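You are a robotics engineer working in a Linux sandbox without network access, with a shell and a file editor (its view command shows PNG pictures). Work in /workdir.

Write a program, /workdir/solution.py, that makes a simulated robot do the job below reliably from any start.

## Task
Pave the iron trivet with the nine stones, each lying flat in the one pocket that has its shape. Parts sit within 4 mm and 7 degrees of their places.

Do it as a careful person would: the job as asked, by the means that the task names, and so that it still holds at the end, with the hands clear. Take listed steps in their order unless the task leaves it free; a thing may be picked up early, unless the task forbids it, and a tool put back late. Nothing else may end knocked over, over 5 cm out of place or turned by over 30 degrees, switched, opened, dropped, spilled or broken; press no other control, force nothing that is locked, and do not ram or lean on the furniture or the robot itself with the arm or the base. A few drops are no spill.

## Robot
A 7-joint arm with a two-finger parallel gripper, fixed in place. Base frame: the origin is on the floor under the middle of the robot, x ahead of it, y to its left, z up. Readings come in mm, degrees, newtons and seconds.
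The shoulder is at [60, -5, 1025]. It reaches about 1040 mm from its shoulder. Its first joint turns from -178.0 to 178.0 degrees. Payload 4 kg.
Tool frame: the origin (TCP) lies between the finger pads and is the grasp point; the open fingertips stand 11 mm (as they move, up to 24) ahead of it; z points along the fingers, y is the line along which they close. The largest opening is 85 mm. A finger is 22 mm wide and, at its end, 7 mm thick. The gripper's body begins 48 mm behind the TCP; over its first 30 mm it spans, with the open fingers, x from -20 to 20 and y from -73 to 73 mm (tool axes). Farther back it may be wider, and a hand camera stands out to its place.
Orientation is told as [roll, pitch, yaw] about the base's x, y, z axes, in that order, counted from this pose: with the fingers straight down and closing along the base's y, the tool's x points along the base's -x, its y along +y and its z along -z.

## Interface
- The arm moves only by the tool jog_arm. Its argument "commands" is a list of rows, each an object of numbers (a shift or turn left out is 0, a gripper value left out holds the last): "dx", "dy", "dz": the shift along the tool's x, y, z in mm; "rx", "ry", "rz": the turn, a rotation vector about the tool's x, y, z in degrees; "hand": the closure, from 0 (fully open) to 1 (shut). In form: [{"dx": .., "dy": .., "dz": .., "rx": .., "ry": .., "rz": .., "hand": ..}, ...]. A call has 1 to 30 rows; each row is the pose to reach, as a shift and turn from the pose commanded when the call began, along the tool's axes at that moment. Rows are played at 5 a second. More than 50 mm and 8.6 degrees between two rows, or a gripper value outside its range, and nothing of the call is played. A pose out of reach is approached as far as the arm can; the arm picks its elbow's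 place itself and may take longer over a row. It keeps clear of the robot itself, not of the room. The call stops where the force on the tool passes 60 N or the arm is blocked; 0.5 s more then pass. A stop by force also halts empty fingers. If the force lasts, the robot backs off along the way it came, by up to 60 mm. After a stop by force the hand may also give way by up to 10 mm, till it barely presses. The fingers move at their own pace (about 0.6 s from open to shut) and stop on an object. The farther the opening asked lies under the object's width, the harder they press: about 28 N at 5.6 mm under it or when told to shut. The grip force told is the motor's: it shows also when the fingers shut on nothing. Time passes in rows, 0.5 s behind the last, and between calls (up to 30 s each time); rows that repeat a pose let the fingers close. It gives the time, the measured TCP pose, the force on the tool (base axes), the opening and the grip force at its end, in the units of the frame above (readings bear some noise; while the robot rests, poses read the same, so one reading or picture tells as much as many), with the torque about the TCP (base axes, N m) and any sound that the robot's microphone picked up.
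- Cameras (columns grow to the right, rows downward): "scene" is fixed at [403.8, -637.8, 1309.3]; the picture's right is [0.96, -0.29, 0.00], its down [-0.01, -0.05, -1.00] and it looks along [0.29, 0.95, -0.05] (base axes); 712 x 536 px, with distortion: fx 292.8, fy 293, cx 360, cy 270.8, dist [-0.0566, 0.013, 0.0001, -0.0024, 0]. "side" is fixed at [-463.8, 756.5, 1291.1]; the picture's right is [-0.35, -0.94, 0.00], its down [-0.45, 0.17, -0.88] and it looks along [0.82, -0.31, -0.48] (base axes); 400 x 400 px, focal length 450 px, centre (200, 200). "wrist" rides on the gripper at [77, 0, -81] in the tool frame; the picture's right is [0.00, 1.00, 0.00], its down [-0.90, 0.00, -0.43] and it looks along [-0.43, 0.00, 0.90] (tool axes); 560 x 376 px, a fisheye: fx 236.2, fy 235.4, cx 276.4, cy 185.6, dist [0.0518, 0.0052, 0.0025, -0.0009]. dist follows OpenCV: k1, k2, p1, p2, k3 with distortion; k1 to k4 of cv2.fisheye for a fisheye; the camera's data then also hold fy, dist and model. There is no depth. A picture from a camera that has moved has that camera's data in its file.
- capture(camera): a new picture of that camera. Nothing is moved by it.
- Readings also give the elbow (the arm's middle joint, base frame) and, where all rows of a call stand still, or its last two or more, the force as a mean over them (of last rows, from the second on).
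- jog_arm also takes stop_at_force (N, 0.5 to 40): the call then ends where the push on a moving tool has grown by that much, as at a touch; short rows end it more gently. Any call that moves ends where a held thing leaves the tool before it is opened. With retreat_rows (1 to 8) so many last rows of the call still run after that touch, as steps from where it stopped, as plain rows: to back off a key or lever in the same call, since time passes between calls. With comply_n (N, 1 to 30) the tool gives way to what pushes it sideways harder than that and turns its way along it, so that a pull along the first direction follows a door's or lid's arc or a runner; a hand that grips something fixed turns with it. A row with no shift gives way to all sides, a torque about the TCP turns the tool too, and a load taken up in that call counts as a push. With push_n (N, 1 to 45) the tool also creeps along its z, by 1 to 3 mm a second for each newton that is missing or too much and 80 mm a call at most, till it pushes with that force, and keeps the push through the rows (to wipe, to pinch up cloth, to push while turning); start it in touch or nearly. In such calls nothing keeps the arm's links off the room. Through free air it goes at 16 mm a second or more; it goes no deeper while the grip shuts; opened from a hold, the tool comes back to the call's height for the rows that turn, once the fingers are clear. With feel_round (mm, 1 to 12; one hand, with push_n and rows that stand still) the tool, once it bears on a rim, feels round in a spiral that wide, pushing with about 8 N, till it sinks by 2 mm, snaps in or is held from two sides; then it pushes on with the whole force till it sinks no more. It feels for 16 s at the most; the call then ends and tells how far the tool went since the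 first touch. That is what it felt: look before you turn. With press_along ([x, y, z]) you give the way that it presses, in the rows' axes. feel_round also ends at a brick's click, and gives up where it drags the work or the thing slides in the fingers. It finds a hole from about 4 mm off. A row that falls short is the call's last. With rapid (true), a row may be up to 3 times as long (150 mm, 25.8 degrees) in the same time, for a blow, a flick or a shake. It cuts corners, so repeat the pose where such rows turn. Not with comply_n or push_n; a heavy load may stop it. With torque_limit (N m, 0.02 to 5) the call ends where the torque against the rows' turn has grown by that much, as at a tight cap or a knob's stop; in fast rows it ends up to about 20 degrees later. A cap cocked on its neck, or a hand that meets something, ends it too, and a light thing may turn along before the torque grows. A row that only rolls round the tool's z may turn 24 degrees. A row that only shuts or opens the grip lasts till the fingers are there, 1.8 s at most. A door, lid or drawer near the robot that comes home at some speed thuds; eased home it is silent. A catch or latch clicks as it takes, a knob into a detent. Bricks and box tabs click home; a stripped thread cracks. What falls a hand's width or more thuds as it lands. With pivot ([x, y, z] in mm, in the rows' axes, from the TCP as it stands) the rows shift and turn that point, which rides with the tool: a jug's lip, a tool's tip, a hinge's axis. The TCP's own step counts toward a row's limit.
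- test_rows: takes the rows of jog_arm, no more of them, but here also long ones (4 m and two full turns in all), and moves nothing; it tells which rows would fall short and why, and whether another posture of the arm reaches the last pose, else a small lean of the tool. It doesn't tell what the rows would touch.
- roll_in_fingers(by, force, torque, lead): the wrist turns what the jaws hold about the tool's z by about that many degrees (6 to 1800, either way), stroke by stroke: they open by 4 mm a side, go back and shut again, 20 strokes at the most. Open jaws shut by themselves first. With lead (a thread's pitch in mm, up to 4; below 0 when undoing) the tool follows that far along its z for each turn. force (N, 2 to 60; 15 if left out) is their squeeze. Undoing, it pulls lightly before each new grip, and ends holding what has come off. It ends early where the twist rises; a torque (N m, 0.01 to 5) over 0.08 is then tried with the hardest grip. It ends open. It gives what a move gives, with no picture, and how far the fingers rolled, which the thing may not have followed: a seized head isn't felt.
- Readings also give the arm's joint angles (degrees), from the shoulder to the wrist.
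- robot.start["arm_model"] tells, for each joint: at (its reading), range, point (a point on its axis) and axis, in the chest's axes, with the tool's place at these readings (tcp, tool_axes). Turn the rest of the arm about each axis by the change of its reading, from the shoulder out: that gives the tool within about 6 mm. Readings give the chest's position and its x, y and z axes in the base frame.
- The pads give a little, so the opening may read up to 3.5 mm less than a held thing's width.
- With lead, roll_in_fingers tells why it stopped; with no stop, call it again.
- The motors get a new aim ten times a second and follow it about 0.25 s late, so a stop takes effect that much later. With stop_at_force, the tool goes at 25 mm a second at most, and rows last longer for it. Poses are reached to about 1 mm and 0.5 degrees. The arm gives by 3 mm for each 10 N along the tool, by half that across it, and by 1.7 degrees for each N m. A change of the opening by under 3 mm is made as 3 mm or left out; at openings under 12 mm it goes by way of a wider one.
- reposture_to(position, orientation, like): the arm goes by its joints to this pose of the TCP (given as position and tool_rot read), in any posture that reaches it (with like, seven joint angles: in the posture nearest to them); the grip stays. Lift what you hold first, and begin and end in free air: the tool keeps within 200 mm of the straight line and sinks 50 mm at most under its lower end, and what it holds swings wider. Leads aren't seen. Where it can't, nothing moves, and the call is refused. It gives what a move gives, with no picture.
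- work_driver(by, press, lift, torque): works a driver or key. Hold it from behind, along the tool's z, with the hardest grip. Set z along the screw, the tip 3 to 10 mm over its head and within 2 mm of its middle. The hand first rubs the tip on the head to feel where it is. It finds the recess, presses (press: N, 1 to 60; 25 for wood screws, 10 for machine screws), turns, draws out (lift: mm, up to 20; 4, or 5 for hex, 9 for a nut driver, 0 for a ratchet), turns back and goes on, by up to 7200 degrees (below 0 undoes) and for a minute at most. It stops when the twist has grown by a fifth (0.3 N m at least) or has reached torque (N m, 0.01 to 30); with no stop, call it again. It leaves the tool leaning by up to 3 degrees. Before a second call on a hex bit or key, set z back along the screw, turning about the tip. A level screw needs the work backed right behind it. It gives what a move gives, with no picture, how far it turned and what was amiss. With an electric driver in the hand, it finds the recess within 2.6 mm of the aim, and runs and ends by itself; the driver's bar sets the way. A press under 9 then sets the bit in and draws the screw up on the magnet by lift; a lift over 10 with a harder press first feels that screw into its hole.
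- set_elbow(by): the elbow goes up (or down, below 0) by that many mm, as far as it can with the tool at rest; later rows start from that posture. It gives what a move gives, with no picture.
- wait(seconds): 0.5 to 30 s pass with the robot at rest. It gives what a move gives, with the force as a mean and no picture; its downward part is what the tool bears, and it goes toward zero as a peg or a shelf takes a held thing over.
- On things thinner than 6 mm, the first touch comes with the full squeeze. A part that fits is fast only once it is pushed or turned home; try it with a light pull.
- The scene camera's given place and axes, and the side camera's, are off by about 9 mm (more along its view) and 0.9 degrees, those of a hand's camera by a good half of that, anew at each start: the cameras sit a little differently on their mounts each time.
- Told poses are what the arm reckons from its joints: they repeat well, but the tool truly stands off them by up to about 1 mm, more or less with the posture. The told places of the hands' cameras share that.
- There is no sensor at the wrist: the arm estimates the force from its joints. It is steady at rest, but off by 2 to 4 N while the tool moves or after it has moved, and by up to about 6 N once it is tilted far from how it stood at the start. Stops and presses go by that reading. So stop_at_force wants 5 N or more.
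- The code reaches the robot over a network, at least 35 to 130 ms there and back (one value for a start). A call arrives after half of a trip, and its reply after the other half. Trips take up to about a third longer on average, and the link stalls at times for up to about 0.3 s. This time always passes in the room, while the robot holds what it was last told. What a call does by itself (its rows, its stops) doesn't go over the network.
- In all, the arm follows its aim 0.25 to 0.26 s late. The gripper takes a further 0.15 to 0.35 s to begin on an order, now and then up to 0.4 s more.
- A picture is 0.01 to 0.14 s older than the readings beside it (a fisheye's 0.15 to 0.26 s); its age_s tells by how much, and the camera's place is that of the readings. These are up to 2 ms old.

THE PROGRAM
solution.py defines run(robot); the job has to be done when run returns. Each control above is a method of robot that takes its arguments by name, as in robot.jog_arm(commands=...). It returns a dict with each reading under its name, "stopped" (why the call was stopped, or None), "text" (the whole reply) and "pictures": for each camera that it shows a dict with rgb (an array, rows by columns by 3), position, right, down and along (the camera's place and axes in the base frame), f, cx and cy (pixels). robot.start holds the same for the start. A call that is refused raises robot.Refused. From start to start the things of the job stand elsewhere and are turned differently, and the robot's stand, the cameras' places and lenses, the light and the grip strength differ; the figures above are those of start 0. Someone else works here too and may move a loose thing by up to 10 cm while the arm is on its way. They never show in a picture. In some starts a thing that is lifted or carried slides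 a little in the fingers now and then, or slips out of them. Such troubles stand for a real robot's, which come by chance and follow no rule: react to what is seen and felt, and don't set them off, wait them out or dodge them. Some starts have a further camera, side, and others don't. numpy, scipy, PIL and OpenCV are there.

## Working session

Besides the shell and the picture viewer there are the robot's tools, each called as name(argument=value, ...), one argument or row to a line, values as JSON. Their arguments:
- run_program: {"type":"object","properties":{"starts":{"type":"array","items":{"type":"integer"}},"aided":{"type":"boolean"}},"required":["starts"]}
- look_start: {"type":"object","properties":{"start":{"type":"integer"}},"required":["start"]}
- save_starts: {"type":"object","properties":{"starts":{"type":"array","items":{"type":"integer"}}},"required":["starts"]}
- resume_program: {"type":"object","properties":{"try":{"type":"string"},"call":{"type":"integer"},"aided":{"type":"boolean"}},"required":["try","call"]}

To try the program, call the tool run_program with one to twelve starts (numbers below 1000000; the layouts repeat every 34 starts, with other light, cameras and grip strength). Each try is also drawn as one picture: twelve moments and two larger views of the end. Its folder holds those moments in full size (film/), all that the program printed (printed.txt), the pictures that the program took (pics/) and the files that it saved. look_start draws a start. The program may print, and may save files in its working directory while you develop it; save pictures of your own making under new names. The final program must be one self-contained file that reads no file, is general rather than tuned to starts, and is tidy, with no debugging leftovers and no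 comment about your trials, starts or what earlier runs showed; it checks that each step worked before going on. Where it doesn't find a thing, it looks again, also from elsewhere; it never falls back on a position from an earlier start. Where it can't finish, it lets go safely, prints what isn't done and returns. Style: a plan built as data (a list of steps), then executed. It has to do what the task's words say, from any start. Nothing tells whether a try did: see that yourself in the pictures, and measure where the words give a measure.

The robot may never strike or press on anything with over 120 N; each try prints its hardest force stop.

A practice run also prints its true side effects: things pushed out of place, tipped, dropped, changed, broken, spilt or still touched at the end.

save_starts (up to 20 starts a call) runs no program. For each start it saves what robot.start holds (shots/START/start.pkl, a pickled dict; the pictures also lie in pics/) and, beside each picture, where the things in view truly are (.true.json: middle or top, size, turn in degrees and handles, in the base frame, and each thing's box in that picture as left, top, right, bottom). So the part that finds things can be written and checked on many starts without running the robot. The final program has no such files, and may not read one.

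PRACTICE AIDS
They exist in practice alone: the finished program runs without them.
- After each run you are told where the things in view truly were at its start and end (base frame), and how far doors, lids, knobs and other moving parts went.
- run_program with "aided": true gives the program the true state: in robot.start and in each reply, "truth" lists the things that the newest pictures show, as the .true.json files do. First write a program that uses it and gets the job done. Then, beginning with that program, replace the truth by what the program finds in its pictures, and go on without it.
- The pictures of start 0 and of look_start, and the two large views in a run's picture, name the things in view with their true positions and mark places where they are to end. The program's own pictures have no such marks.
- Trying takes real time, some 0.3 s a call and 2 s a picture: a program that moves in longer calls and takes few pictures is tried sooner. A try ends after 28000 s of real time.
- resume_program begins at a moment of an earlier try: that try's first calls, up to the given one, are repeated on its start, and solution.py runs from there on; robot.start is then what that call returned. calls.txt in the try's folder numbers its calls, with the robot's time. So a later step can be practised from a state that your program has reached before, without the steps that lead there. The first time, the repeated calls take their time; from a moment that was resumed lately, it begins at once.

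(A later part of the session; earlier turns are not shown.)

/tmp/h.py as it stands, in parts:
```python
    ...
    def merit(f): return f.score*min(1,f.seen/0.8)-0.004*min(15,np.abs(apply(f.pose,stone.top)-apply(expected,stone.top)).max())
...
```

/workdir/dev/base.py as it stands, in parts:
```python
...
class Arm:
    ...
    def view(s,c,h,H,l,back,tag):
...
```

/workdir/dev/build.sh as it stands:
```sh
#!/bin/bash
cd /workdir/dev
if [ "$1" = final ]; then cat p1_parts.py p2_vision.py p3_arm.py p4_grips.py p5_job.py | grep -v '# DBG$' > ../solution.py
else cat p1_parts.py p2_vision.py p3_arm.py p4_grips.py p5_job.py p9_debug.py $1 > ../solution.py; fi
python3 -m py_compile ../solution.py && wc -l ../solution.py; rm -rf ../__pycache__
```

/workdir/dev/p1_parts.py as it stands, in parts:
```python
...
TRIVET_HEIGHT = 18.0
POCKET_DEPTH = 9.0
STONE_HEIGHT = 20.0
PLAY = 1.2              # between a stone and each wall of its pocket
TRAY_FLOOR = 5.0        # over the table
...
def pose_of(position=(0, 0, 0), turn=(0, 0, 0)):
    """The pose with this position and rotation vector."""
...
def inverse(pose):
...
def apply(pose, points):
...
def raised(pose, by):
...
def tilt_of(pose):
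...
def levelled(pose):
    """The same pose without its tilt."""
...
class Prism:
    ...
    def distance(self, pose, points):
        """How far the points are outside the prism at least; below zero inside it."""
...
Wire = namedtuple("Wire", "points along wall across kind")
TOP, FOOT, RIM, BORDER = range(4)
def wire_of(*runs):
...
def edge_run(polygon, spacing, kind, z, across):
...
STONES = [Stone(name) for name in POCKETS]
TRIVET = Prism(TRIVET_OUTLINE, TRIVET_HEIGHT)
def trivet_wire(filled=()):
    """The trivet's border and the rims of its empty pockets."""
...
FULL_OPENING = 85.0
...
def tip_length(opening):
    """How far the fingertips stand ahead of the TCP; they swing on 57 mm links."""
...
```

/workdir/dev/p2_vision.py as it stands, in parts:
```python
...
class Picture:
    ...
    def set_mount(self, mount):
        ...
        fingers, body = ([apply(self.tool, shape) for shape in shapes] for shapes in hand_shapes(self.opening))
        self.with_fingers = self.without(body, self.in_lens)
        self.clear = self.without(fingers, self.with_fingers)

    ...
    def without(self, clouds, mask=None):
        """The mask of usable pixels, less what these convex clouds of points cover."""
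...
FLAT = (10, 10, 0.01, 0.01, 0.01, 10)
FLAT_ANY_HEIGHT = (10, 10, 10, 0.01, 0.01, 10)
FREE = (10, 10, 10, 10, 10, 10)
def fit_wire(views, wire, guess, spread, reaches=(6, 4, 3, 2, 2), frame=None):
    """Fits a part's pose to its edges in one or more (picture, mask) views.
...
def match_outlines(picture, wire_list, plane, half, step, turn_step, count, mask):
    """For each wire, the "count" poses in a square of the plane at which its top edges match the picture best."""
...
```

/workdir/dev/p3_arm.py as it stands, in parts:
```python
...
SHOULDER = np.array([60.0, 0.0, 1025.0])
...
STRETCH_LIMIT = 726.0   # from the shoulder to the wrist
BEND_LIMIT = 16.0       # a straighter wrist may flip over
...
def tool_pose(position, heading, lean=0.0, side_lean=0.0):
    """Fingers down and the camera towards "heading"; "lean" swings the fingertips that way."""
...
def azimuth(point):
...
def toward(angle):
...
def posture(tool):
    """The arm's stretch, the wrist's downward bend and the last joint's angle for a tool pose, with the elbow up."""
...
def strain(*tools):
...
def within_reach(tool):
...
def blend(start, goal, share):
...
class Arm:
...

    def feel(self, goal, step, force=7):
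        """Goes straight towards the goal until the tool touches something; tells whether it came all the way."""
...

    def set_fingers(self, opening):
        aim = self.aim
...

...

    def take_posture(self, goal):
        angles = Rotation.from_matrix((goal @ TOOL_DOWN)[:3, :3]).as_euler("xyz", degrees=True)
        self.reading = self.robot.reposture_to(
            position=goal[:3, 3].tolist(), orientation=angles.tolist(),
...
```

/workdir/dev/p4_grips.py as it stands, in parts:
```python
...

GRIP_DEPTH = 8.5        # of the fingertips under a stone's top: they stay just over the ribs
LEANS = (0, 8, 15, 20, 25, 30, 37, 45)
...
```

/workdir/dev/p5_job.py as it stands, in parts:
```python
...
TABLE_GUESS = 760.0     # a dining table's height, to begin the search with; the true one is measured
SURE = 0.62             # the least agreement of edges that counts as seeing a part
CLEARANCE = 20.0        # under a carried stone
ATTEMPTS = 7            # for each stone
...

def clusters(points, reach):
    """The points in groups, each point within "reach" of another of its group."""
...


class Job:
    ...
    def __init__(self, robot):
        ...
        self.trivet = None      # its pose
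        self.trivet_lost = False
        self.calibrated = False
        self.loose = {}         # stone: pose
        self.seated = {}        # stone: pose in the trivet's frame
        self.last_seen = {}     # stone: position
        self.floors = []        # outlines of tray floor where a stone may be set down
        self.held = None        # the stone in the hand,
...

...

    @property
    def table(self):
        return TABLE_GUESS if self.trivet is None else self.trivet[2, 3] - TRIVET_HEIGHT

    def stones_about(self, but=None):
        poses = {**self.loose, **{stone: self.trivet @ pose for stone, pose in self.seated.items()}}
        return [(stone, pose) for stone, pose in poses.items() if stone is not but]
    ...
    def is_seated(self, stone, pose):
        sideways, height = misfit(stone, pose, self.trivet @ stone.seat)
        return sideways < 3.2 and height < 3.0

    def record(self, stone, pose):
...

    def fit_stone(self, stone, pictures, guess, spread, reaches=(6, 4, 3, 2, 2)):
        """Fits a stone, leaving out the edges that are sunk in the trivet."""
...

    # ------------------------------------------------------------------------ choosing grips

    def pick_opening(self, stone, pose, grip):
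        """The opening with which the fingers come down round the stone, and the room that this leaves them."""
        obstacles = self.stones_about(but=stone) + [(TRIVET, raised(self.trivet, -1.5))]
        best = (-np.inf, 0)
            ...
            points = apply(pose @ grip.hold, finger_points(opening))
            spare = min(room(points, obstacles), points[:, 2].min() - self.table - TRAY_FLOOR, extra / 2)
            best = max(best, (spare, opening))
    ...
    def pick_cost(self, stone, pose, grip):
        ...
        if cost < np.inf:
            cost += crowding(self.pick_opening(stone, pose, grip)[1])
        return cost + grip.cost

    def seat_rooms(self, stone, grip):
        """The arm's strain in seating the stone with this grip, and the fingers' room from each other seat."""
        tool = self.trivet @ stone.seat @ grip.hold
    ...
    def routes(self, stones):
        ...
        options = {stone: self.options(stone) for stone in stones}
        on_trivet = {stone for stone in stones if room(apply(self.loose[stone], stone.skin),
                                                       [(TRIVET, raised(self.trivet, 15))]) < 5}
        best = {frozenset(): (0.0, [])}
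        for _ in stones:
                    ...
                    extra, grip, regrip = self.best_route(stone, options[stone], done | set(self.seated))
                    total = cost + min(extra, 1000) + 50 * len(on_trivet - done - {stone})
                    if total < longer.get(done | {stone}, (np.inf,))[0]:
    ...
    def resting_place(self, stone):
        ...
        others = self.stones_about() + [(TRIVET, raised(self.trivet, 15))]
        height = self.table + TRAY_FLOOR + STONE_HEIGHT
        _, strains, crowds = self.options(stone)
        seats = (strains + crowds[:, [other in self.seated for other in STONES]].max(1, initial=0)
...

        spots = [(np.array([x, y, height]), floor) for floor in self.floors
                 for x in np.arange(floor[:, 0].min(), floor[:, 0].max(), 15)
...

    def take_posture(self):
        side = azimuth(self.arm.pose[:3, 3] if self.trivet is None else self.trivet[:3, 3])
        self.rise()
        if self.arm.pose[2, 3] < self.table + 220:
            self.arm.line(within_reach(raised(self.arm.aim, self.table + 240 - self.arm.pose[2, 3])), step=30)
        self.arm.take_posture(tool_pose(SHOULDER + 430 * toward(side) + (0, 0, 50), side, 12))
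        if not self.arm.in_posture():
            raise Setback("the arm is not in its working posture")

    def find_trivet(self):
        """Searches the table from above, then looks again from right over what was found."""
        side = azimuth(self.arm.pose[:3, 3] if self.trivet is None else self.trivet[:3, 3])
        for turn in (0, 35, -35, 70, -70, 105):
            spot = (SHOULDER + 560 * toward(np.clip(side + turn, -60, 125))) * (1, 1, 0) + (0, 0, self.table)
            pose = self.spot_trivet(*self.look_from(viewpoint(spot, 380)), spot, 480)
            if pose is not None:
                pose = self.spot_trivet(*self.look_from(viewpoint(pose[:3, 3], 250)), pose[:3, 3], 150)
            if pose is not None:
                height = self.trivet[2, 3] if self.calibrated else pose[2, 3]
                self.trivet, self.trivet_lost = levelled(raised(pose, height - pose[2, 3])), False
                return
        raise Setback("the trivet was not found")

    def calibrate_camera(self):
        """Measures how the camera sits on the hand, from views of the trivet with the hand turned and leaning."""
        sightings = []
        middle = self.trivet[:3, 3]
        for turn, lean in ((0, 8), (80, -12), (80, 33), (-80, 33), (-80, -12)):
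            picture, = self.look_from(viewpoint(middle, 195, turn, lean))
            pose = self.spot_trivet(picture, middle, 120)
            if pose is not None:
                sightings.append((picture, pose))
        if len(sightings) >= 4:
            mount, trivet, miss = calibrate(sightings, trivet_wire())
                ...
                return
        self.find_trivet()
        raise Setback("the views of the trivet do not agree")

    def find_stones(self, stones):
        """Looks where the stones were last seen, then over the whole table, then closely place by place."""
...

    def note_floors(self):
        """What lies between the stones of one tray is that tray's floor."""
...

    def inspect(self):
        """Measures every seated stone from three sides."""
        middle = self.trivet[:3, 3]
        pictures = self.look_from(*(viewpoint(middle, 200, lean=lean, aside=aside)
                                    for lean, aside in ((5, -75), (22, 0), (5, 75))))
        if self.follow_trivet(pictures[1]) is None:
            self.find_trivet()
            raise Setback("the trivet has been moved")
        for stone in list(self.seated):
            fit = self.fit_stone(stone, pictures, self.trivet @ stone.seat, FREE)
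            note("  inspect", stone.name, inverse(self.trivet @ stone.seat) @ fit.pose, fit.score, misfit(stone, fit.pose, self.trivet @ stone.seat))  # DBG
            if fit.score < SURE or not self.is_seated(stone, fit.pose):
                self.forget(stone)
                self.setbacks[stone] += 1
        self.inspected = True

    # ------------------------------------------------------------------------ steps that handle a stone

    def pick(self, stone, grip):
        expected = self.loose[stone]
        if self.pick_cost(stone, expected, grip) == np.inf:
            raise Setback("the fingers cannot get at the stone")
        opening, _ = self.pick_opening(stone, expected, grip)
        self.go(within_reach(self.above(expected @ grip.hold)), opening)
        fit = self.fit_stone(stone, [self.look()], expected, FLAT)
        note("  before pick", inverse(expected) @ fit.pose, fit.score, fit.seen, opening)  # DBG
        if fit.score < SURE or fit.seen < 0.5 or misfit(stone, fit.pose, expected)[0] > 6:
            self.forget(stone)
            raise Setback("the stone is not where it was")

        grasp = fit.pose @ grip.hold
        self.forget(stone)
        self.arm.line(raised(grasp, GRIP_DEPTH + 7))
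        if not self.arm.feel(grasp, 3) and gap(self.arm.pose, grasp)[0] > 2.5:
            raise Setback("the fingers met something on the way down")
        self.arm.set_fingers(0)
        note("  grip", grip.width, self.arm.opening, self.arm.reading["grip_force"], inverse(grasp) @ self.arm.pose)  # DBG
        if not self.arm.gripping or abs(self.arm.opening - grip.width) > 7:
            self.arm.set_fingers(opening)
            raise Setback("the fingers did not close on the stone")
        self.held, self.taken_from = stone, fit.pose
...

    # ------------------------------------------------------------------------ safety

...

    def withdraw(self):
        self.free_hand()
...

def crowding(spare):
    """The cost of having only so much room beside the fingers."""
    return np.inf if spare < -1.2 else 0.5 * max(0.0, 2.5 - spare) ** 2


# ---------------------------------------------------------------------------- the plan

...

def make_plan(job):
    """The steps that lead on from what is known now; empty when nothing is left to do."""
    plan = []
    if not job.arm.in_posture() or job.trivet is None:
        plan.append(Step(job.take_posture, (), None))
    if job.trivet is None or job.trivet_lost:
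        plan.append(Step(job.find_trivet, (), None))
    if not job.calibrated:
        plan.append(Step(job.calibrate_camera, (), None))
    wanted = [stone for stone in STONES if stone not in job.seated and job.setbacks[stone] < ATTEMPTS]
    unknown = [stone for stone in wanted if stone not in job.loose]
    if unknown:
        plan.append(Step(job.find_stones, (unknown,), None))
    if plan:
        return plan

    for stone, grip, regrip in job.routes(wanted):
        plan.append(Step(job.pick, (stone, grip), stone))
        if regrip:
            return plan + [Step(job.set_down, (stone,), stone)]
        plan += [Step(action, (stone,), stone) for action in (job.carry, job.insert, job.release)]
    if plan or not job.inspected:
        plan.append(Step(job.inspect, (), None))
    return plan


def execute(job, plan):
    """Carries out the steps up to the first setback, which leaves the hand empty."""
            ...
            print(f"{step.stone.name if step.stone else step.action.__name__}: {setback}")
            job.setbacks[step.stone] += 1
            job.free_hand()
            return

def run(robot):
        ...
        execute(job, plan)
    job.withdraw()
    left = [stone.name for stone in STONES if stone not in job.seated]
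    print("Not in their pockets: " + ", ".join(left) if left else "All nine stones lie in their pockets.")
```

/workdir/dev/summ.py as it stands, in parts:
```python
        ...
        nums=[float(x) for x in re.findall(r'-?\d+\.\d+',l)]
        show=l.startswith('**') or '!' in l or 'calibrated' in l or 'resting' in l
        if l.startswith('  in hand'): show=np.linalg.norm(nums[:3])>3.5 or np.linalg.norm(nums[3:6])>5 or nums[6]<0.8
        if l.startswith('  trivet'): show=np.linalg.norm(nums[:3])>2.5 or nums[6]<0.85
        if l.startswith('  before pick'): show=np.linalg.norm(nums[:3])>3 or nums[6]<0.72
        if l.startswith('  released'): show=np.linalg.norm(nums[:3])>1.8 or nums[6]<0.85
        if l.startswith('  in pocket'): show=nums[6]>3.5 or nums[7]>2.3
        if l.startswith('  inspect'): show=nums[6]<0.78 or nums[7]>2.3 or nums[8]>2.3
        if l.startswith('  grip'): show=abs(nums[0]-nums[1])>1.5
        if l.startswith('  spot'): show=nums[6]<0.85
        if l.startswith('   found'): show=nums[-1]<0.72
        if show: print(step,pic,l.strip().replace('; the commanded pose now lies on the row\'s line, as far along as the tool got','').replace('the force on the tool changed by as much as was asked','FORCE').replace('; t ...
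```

```bash
cd /workdir/dev; mkdir -p old; cp p*.py old/; python3 - <<'E'
import re
def sub(f,a,b,n=1):
    s=open(f).read(); assert s.count(a)>=1,(f,a); open(f,'w').write(s.replace(a,b) if n==0 else s.replace(a,b,n))
def between(f,a,b,new):
    s=open(f).read(); i=s.index(a); j=s.index(b,i); open(f,'w').write(s[:i]+new+s[j:])
sub('p1_parts.py','PLAY = 1.2 ','PLAY = 1.3 ')
sub('p2_vision.py','with_fingers','between_fingers',0)
sub('p4_grips.py','GRIP_DEPTH = 8.5        # of the fingertips under a stone\'s top: they stay just over the ribs','GRIP_DEPTH = 11.5       # of the fingertips under a stone\'s top: about as far as it stands over the ribs')
between('p3_arm.py','    def feel(','    def set_fingers','''    def feel(self, goal, step, force=8):
        """Goes straight to the goal unless the tool touches something twice; tells how far it fell short."""
        for _ in range(2):
            count = max(1, int(np.ceil(max(np.divide(gap(self.aim, goal), (step, 3))))))
            self.play([blend(self.aim, goal, (i + 1) / count) for i in range(count)] + [goal] * 2, stop_at_force=force)
            if gap(self.pose, goal)[0] < 2.5:
                break
        return gap(self.pose, goal)[0]

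''')
f='p5_job.py'
sub(f,'''SURE = 0.62             # the least agreement of edges that counts as seeing a part
''','''SURE = 0.72             # the agreement of edges from which a part is taken as found,
LIKELY = 0.6            # and as still being where it is expected
''')
sub(f,'''        self.trivet_lost = False
        self.calibrated = False
''','''        self.trivet_in_doubt = True
        self.calibrated = False
''')
sub(f,'''        self.floors = []  ''','''        self.unfound = set()    # stones that the last search did not find
        self.failed_grips = []  # tool poses at which a stone could not be taken
        self.floors = []  ''')
sub(f,'''        sideways, height = misfit(stone, pose, self.trivet @ stone.seat)
        return sideways < 3.2 and height < 3.0
''','''        """A stone that is not flat in its pocket has an edge on the rim, a whole pocket's depth too high."""
        return max(misfit(stone, pose, self.trivet @ stone.seat)) < POCKET_DEPTH / 2

    def missing(self):
        return [stone for stone in STONES if stone not in self.loose and stone not in self.seated]
''')
sub(f,'''    def stones_about(self''','''    @property
    def tray_level(self):
        """The height of the top of a stone that lies on a tray."""
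        return self.table + TRAY_FLOOR + STONE_HEIGHT

    def stones_about(self''')
between(f,'    def fit_stone(','    # ------------------------------------------------------------------------ choosing grips','''    def fit_stone(self, stone, pictures, guess, spread, reaches=(6, 4, 3, 2, 2), frame=None):
        """Fits a stone, leaving out the edges that are sunk in the trivet or lie under another stone."""
        showing = (stone.wire.kind == TOP) | (TRIVET.distance(self.trivet, apply(guess, stone.wire.points)) > -1.5)
        covers = [apply(pose, other.skin) for other, pose in self.stones_about(but=stone)
                  if pose[2, 3] > guess[2, 3] + 5 and np.linalg.norm(pose[:2, 3] - guess[:2, 3]) < 60]
        masks = [picture.between_fingers if stone is self.held else picture.without(covers) if covers else picture.clear
                 for picture in pictures]
        return fit_wire(list(zip(pictures, masks)), Wire(*(column[showing] for column in stone.wire)),
                        guess, spread, reaches, frame)

    def measure(self, stone, pictures, guess):
        """Fits a loose stone. It is taken to lie flat, and on a tray, unless the pictures clearly say otherwise."""
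        free = max((self.fit_stone(stone, pictures, guess, FREE, reaches) for reaches in ((3, 2, 2), (7, 5, 3, 2, 2))),
                   key=merit)
        flat = self.fit_stone(stone, pictures, levelled(free.pose), FLAT_ANY_HEIGHT, (4, 3, 2, 2))
        if tilt_of(free.pose) > 5 and free.score > flat.score + 0.05:
            return free
        rise = self.tray_level - flat.pose[2, 3]
        if -2 < rise < 3.5:
            return flat._replace(pose=self.fit_stone(stone, pictures, raised(flat.pose, rise), FLAT, (4, 3, 2)).pose)
        return flat

    def trivet_mask(self, picture, stones):
        clouds = [apply(pose, stone.skin) for stone, pose in stones]
        if self.held:
            clouds.append(apply(picture.tool @ self.in_hand, self.held.skin))
        return picture.without(clouds)

    def place_trivet(self, pose):
        """Takes over where the trivet stands; its height stays as it was measured from several sides."""
        height = self.trivet[2, 3] if self.calibrated else pose[2, 3]
        self.trivet = levelled(raised(pose, height - pose[2, 3]))

    def follow_trivet(self, picture):
        """The trivet's pose in this picture, or None if it is not where it was."""
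        fit = fit_wire([(picture, self.trivet_mask(picture, self.stones_about()))], trivet_wire(self.seated),
                       self.trivet, (3, 3, 0.4, 0.08, 0.08, 1), (5, 3, 2, 2))
        note("  trivet", inverse(self.trivet) @ fit.pose, fit.score, fit.seen)  # DBG
        if fit.score < 0.5 or fit.seen < 0.05:
            return None
        self.place_trivet(fit.pose)
        return fit.pose

    def spot_trivet(self, picture, around, half):
        """Searches a picture for the trivet, along with the stones that are seated in it."""
        wire = wire_of(trivet_wire(self.seated),
                       *(edge_run(apply(pose, stone.top)[:, :2], 2.5, TOP, stone.seat[2, 3], -STONE_HEIGHT)
                         for stone, pose in self.seated.items()))
        mask = self.trivet_mask(picture, self.loose.items())

        def best_of(guesses):
            return max((fit_wire([(picture, mask)], wire, guess, FLAT_ANY_HEIGHT) for guess in guesses),
                       key=lambda fit: merit(fit, 0.4))

        planes = [raised(pose_of(around), rise) for rise in (0, -15, 15)]
        best = best_of(guess for plane in planes for guess in match_outlines(picture, [wire], plane, half, 3, 4, 4, mask)[0])
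        best = best_of(best.pose @ pose_of(turn=(0, 0, angle)) for angle in (0, 90, 180, 270))
        note("  spot trivet", best.pose, best.score, best.seen)  # DBG
        return best.pose if best.score > LIKELY and best.seen > 0.3 else None

    def locate(self, spot, least_score):
        """Looks at a spot from two sides: records the missing stones that show there and checks the known ones."""
        spot = np.array([*spot[:2], self.tray_level])
        pictures = self.look_from(*(viewpoint(spot, 225, aside=aside) for aside in (-60, 60)))
        known = {stone: pose for stone, pose in self.loose.items() if np.linalg.norm(pose[:3, 3] - spot) < 150}
        self.search(pictures, spot, least_score)
        for stone, pose in known.items():
            fit = self.measure(stone, pictures, pose)
            note("   check", stone.name, inverse(pose) @ fit.pose, fit.score, fit.seen)  # DBG
            if fit.score > LIKELY:
                self.record(stone, fit.pose)
            elif fit.seen > 0.5:
                self.forget(stone)
        self.search(pictures, spot, least_score)

    def search(self, pictures, spot, least_score):
        """Records the missing stones that all the pictures show near the spot."""
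        wanted, found = self.missing(), []
        for picture, rise in zip(pictures, (0, 12)) if wanted else ():
            matches = match_outlines(picture, [stone.wire for stone in wanted], raised(pose_of(spot), rise),
                                     170, 2, 6, 6, picture.clear)
            for stone, guesses in zip(wanted, matches):
                for guess in guesses:
                    fit = self.fit_stone(stone, [picture], guess, (10, 10, 10, 3, 3, 10), (4, 3, 2))
                    if fit.score > 0.45:
                        found.append((stone, self.measure(stone, pictures, fit.pose)))
        note("  search", spot, [(s.name, sorted([round(f.score, 2) for t, f in found if t is s])[-4:]) for s in wanted])  # DBG
        for stone, fit in sorted(found, key=lambda entry: -merit(entry[1])):
            if (merit(fit) > least_score and stone in self.missing() and self.could_lie(stone, fit.pose)
                    and all(gap(fit.pose, pose)[0] > 16 for _, pose in self.stones_about())):
                self.record(stone, fit.pose)
                note("   found", stone.name, fit.pose, stone in self.seated, fit.score)  # DBG

    def glimpse(self, spot):
        """Where a picture from high over the spot seems to show the missing stones."""
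        picture, = self.look_from(viewpoint(spot, 370))
        wanted, places = self.missing(), []
        matches = match_outlines(picture, [stone.wire for stone in wanted], pose_of((*spot[:2], self.tray_level)),
                                 480, 2, 6, 6, picture.clear)
        for stone, guesses in zip(wanted, matches):
            taken = [self.trivet @ stone.seat] + [pose for _, pose in self.stones_about()]
            fits = [self.fit_stone(stone, [picture], guess, (10, 10, 0.5, 0.01, 0.01, 10), (3, 2, 2))
                    for guess in guesses if all(np.linalg.norm((guess - pose)[:2, 3]) > 20 for pose in taken)]
            places += [fit.pose[:3, 3] for fit in sorted(fits, key=merit)[-1:] if merit(fit) > LIKELY]
        note("  glimpse", [np.round(p) for p in places])  # DBG
        return places

''')
sub(f,'''def clusters(points''','''def merit(fit, enough=0.7):
    """A fit's score, lowered if too little of the part is in view."""
    return fit.score * min(1, fit.seen / enough)


def crowding(spare):
    """The cost of having only so much room beside the fingers."""
    return np.inf if spare < -1.2 else 0.5 * max(0.0, 2.5 - spare) ** 2


def clusters(points''')
between(f,'def crowding(spare):\n    """The cost of having only so much room beside the fingers."""\n    return np.inf if spare < -1.2 else 0.5 * max(0.0, 2.5 - spare) ** 2\n\n\n# ---','# ---','')
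sub(f,'''(TRIVET, raised(self.trivet, -1.5))]''','''(TRIVET, raised(self.trivet, -4))]''')
sub(f,'points[:, 2].min() - self.table - TRAY_FLOOR, extra / 2)','points[:, 2].min() - self.table, extra / 2)')
sub(f,'''            cost += crowding(self.pick_opening(stone, pose, grip)[1])
''','''            cost += crowding(self.pick_opening(stone, pose, grip)[1])
        for failed in self.failed_grips:
            if np.linalg.norm((failed - tool)[:3, 3]) < 25 and abs(failed[:3, 1] @ tool[:3, 1]) > 0.95:
                cost += 8
''')
sub(f,'''    def seat_rooms(''','''    def can_pick(self, stone):
        return any(self.pick_cost(stone, self.loose[stone], grip) < np.inf for grip in self.grips[stone])

    def seat_rooms(''')
sub(f,'''        on_trivet = {stone for stone in stones if room(apply(self.loose[stone], stone.skin),
                                                       [(TRIVET, raised(self.trivet, 15))]) < 5}
''','''        in_the_way = {stone for stone in stones if self.loose[stone][2, 3] > self.tray_level + 6
                      or room(apply(self.loose[stone], stone.skin), [(TRIVET, raised(self.trivet, 15))]) < 5}
''')
sub(f,'len(on_trivet - done','len(in_the_way - done')
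sub(f,'''        height = self.table + TRAY_FLOOR + STONE_HEIGHT
        _, strains''','''        _, strains''')
sub(f,'np.array([x, y, height])','np.array([x, y, self.tray_level])')
between(f,'    def take_posture(self):','    def calibrate_camera','''    def take_posture(self):
        """Puts the elbow up and the wrist straight, well over the table."""
        self.withdraw(240)
        side = azimuth(self.arm.pose[:3, 3])
        for out, height, turn in ((430, 50, 0), (380, 100, 0), (480, 50, -20), (480, 50, 20)):
            goal = tool_pose(SHOULDER + out * toward(side + turn) + (0, 0, height), side + turn, 12)
            if self.arm.take_posture(goal):
                return
        if not self.arm.in_posture():
            raise Setback("the arm is not in its working posture")

    def find_trivet(self):
        """Looks where the trivet was; else searches the table from high up, and then looks closely."""
        def rough_places():
            if self.trivet is not None:
                yield self.trivet[:3, 3]
            side = azimuth(self.arm.pose[:3, 3])
            for turn in (0, 30, -30, 60, -60):
                spot = SHOULDER + 600 * toward(np.clip(side + turn, -45, 95))
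                spot[2] = self.table + TRIVET_HEIGHT
                seen = self.spot_trivet(*self.look_from(viewpoint(spot, 380)), spot, 480)
                if seen is not None:
                    yield seen[:3, 3]

        for place in rough_places():
            pose = self.spot_trivet(*self.look_from(viewpoint(place, 250)), place, 150)
            if pose is not None:
                self.place_trivet(pose)
                self.trivet_in_doubt = False
                return
        raise Setback("the trivet was not found")

''')
sub(f,'''        self.find_trivet()
        raise Setback("the views''','''        raise Setback("the views''')
between(f,'    def find_stones(','    def note_floors','''    def find_stones(self):
        """Looks where the missing stones were last seen, then over the whole table, then closely place by place."""
        def visit(places, least_score=SURE):
            for group in sorted(clusters(places, 135), key=lambda group: azimuth(group[0])):
                if self.missing():
                    self.locate((np.min(group, 0) + np.max(group, 0)) / 2, least_score)

        def last_places():
            return [self.last_seen[stone] for stone in self.missing() if stone in self.last_seen]

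        def beside_trivet(aside, beyond=0):
            return self.trivet[:3, 3] + aside * toward(side + 90) + beyond * toward(side)

        side = azimuth(self.trivet[:3, 3])
        visit(last_places())
        for aside in (0, 300, -300):
            if self.missing():
                visit(self.glimpse(beside_trivet(aside)))
        visit(last_places(), LIKELY)
        for beyond in (0, 140):
            visit([beside_trivet(aside, beyond) for aside in (-340, -170, 0, 170, 340)], LIKELY + 0.05)
        if not self.floors:
            self.note_floors()
        self.unfound = set(self.missing())
        for stone in self.unfound:
            print(f"{stone.name}: not found")
            self.setbacks[stone] += 2

''')
between(f,'    def inspect(','    # ------------------------------------------------------------------------ safety','''    def inspect(self):
        """Measures every seated stone from three sides."""
        pictures = self.look_from(*(viewpoint(self.trivet[:3, 3], height, lean=lean, aside=aside)
                                    for height, lean, aside in ((200, 5, -75), (200, 5, 75), (260, 22, 0))))
        if any(self.follow_trivet(picture) is None for picture in pictures):
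            raise Setback("the trivet has been moved")
        for stone in list(self.seated):
            fit = self.fit_stone(stone, pictures, self.trivet @ stone.seat, FREE)
            note("  inspect", stone.name, inverse(self.trivet @ stone.seat) @ fit.pose, fit.score, misfit(stone, fit.pose, self.trivet @ stone.seat))  # DBG
            if fit.score < LIKELY or not self.is_seated(stone, fit.pose):
                print(f"{stone.name}: it does not seem to lie flat in its pocket")
                self.forget(stone)
                self.setbacks[stone] += 1
        self.inspected = True

    # ------------------------------------------------------------------------ steps that handle a stone

    def pick(self, stone, grip):
        expected = self.loose[stone]
        if self.pick_cost(stone, expected, grip) == np.inf:
            raise Setback("the fingers cannot get at the stone")
        opening, _ = self.pick_opening(stone, expected, grip)
        self.go(within_reach(self.above(expected @ grip.hold)), opening)
        fit = self.measure(stone, [self.look()], expected)
        note("  before pick", inverse(expected) @ fit.pose, fit.score, fit.seen, opening)  # DBG
        self.forget(stone)
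        if merit(fit, 0.5) < LIKELY:
            raise Setback("the stone is not where it was")
        if max(misfit(stone, fit.pose, expected)) > 7:
            self.record(stone, fit.pose)
            raise Setback("the stone lies otherwise than it seemed to")

        self.inspected = False
        grasp = fit.pose @ grip.hold
        self.failed_grips.append(grasp)
        self.arm.line(fit.pose @ raised(grip.hold, GRIP_DEPTH + 8))
        if self.arm.feel(grasp, 3) > 5:
            raise Setback("the fingers met something on the way down")
        self.arm.set_fingers(0)
        note("  grip", grip.width, self.arm.opening, self.arm.reading["grip_force"], inverse(grasp) @ self.arm.pose)  # DBG
        if not self.arm.gripping or abs(self.arm.opening - grip.width) > 7:
            self.arm.set_fingers(opening)
            raise Setback("the fingers did not close on the stone")
        self.failed_grips.pop()
        self.held, self.taken_from = stone, fit.pose
        self.in_hand = inverse(self.arm.pose) @ fit.pose
        self.rise()
        self.see_in_hand(self.look())

    def see_in_hand(self, picture):
        """Measures how the stone sits in the fingers. It can slide along the pads and swing between them."""
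        stone, expected = self.held, picture.tool @ self.in_hand
        pads = picture.tool @ pose_of((0, 0, tip_length(picture.opening) - 5))

        def rank(fit):
            return merit(fit) - 0.007 * min(12, max(misfit(stone, fit.pose, expected)))

        fits = [self.fit_stone(stone, [picture], expected, (2, 0.8, 1.5, 0.5, 2, 1.5), reaches, pads)
                for reaches in ((2, 2, 2), (4, 3, 2, 2), (8, 5, 3, 2, 2))]
        if max(fits, key=rank).score < 0.82:
            guesses = [pads @ pose_of((slide, 0, sink), (0, swing, 0)) @ inverse(pads) @ expected
                       for slide in (0, -6, 6, -12, 12) for sink in (0, 6) for swing in (0, -10, 10, -22, 22, -36, 36)]
            fits += [self.fit_stone(stone, [picture], guess, (5, 0.8, 5, 0.5, 6, 1.5), (7, 4, 3, 2, 2), pads)
                     for guess in guesses]
        fit = max(fits, key=rank)
        note("  in hand", inverse(pads) @ fit.pose @ inverse(expected) @ pads, fit.score, fit.seen, picture.opening)  # DBG
        if fit.score < 0.55:
            self.arm.reading = self.robot.wait(seconds=0.5)
            self.check_hold()
            raise Setback("the stone cannot be made out in the fingers")
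        self.in_hand = inverse(picture.tool) @ fit.pose

    def aim_at_pocket(self, stone):
        """Looks at the held stone and the trivet together; gives the stone's seat, or None if the trivet is gone."""
        picture = self.look()
        self.see_in_hand(picture)
        trivet = self.follow_trivet(picture)
        if trivet is None:
            return None
        seat = trivet @ stone.seat
        tool = seat @ inverse(self.in_hand)
        fingers = apply(tool, finger_points(self.arm.opening + RELEASE + 1))
        note("  aim", strain(tool), room(fingers, self.stones_about()), fingers[:, 2].min() - trivet[2, 3])  # DBG
        if posture(tool)[0] > STRETCH_LIMIT + 5 or posture(tool)[1] < BEND_LIMIT - 8:
            raise Setback("the pocket is out of reach with this grip")
        if room(fingers, self.stones_about()) < -1.5 or fingers[:, 2].min() < trivet[2, 3] - 4.5:
            raise Setback("the fingers have no room with this grip")
        if room(apply(raised(seat, 5), stone.skin), self.stones_about()) < 0:
            raise Setback("another stone lies over the pocket")
        return seat

    def carry(self, stone):
        """Brings the stone over its pocket, turned to fit. If the trivet has been moved, finds it from higher up."""
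        for _ in range(3):
            self.go(within_reach(self.above(self.trivet @ stone.seat @ inverse(self.in_hand))))
            if self.aim_at_pocket(stone) is not None:
                return
            self.go(within_reach(raised(self.arm.aim, 110)))
            pose = self.spot_trivet(self.look(), self.trivet[:3, 3], 200)
            if pose is None:
                break
            self.place_trivet(pose)
        raise Setback("the trivet is not where it was")

    def insert(self, stone):
        """Lines the stone up just over the rim and lowers it by feel, until it is seen to be in the pocket."""
        hover = POCKET_DEPTH + 3
        for _ in range(6):
            self.arm.feel(raised(self.trivet @ stone.seat @ inverse(self.in_hand), hover), 5, 12)
            self.check_hold()
            seat = self.aim_at_pocket(stone)
            if seat is None:
                self.carry(stone)
            elif max(misfit(stone, self.arm.pose @ self.in_hand, raised(seat, hover))) < 2.5 and self.lower(stone, seat):
                return
        raise Setback("the stone does not go into its pocket")

    def lower(self, stone, seat):
        """Lowers the stone from just over the rim; tells whether it went in, and else lifts it again."""
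        tool = seat @ inverse(self.in_hand)
        for _ in range(3):
            note("  line up", misfit(stone, self.arm.pose @ self.in_hand, seat))  # DBG
            if misfit(stone, self.arm.pose @ self.in_hand, seat)[0] < 0.5:
                break
            self.arm.line(raised(tool, POCKET_DEPTH + 2.5))
        over_ribs = self.trivet[2, 3] + 0.5 - apply(tool, finger_points(self.arm.opening))[:, 2].min()
        self.arm.feel(raised(tool, max(over_ribs, 0)), 1.2)
        self.check_hold()
        note("  down", inverse(seat) @ self.arm.pose @ self.in_hand, self.arm.reading["contact_force"])  # DBG
        self.see_in_hand(self.look())
        sideways, height = misfit(stone, self.arm.pose @ self.in_hand, seat)
        note("  in pocket", inverse(seat) @ self.arm.pose @ self.in_hand, height, sideways)  # DBG
        if height < POCKET_DEPTH - 2.5 and sideways < 3:
            return True
        self.arm.line(raised(self.arm.aim, 8), step=6)
        self.check_hold()
        self.see_in_hand(self.look())
        return False

    def let_go(self, extra):
        """Opens the fingers a little and rises clear of the stone."""
        self.last_seen[self.held] = apply(self.arm.pose, self.in_hand[:3, 3])
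        self.held = None
        for more in (1, 4, 10):
            self.arm.set_fingers(min(FULL_OPENING, self.arm.opening + extra + more))
            if self.arm.reading["grip_force"] < 3:
                break
        note("  let go", self.arm.opening, self.arm.reading["grip_force"])  # DBG
        self.arm.line(raised(self.arm.aim, GRIP_DEPTH + 4), step=6)
        self.rise()

    def release(self, stone):
        self.let_go(RELEASE)
        seat = self.trivet @ stone.seat
        fit = self.fit_stone(stone, [self.look()], seat, (3, 3, 0.3, 0.3, 0.3, 3), (4, 3, 2, 2))
        note("  released", inverse(seat) @ fit.pose, fit.score, fit.seen)  # DBG
        if fit.score < SURE or not self.is_seated(stone, fit.pose):
            raise Setback("the stone does not seem to lie flat in its pocket")
        self.record(stone, fit.pose)

    def set_down(self, stone):
        """Lays the held stone on a tray, to be gripped anew."""
        tool = within_reach(self.resting_place(stone) @ inverse(self.in_hand))
        self.go(within_reach(self.above(tool)))
        self.arm.feel(raised(tool, 12), 5)
        self.arm.feel(raised(tool, -7), 2.5)
        self.check_hold()
        self.let_go(10)

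''')
between(f,'    def withdraw(self):','# ---------------------------------------------------------------------------- the plan','''    def withdraw(self, height):
        """Takes the empty hand up to at least this height over the table."""
        self.free_hand()
        self.rise()
        lacking = self.table + height - self.arm.pose[2, 3]
        if lacking > 0:
            self.arm.line(within_reach(raised(self.arm.aim, lacking)), step=30)


''')
between(f,'def make_plan(job):','def execute','''def make_plan(job):
    """The steps that lead on from what is known now; empty when nothing is left to do."""
    wanted = [stone for stone in STONES if stone not in job.seated and job.setbacks[stone] < ATTEMPTS]
    found = [stone for stone in wanted if stone in job.loose]
    sought = [stone for stone in wanted if stone not in found and not (found and stone in job.unfound)]
    needs = [(job.take_posture, job.trivet is None or not job.arm.in_posture()),
             (job.find_trivet, job.trivet_in_doubt),
             (job.calibrate_camera, not job.calibrated),
             (job.find_stones, sought)]
    plan = [Step(action, (), None) for action, needed in needs if needed]
    if plan:
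        return plan

    for stone, grip, regrip in job.routes([stone for stone in found if job.can_pick(stone)] or found):
        plan.append(Step(job.pick, (stone, grip), stone))
        if regrip:
            return plan + [Step(job.set_down, (stone,), stone)]
        plan += [Step(action, (stone,), stone) for action in (job.carry, job.insert, job.release)]
    if plan or not job.inspected:
        plan.append(Step(job.inspect, (), None))
    return plan


''')
sub(f,'''            job.setbacks[step.stone] += 1
            job.free_hand()''','''            job.setbacks[step.stone] += 1
            job.trivet_in_doubt = True
            job.free_hand()''')
sub(f,'    job.withdraw()\n','    job.withdraw(150)\n')
between('p3_arm.py','    def take_posture(','        angles','''    def take_posture(self, goal):
        """Goes to a pose by the joints; tells whether the arm got there in its working posture."""
''')
s=open('p3_arm.py').read()
i=s.index('        self.reading = self.robot.reposture_to(')
s=s[:i]+'''        like = [float(azimuth(goal[:3, 3])), 20, 0, 85, 0, 75, float(posture(goal)[2])]
        try:
            self.reading = self.robot.reposture_to(position=goal[:3, 3].tolist(), orientation=angles.tolist(), like=like)
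        except self.robot.Refused:
            return False
        self.aim = goal if gap(goal, self.pose)[0] < 2 else self.pose
        return self.in_posture()


'''
open('p3_arm.py','w').write(s)
s=open('summ.py').read()
s=s.replace("show=nums[6]>3.5 or nums[7]>2.3","show=nums[6]>4 or nums[7]>2.3").replace("nums[7]>2.3 or nums[8]>2.3","nums[7]>3 or nums[8]>3").replace("or nums[6]<0.8\n","or nums[6]<0.72\n").replace("show=nums[6]<0.85\n","show=nums[6]<0.78\n").replace("or nums[6]<0.85\n","or nums[6]<0.75\n").replace("show=nums[-1]<0.72","show=nums[-1]<0.75 or abs(nums[3])+abs(nums[4])>1").replace(" or 'calibrated' in l","")
open('summ.py','w').write(s)
E
./build.sh; python3 -m pyflakes ../solution.py 2>&1 | head
```

```text
1415 ../solution.py
python3.13: No module named pyflakes
```

```bash
cd /workdir/dev; python3 - <<'E'
s=open('p5_job.py').read()
s=s.replace('''        self.forget(stone)
        self.last_seen[stone] = pose[:3, 3]
''','''        self.forget(stone)
        self.unfound.discard(stone)
        self.last_seen[stone] = pose[:3, 3]
''')
open('p5_job.py','w').write(s)
E
./build.sh
```

```text
1416 ../solution.py
```

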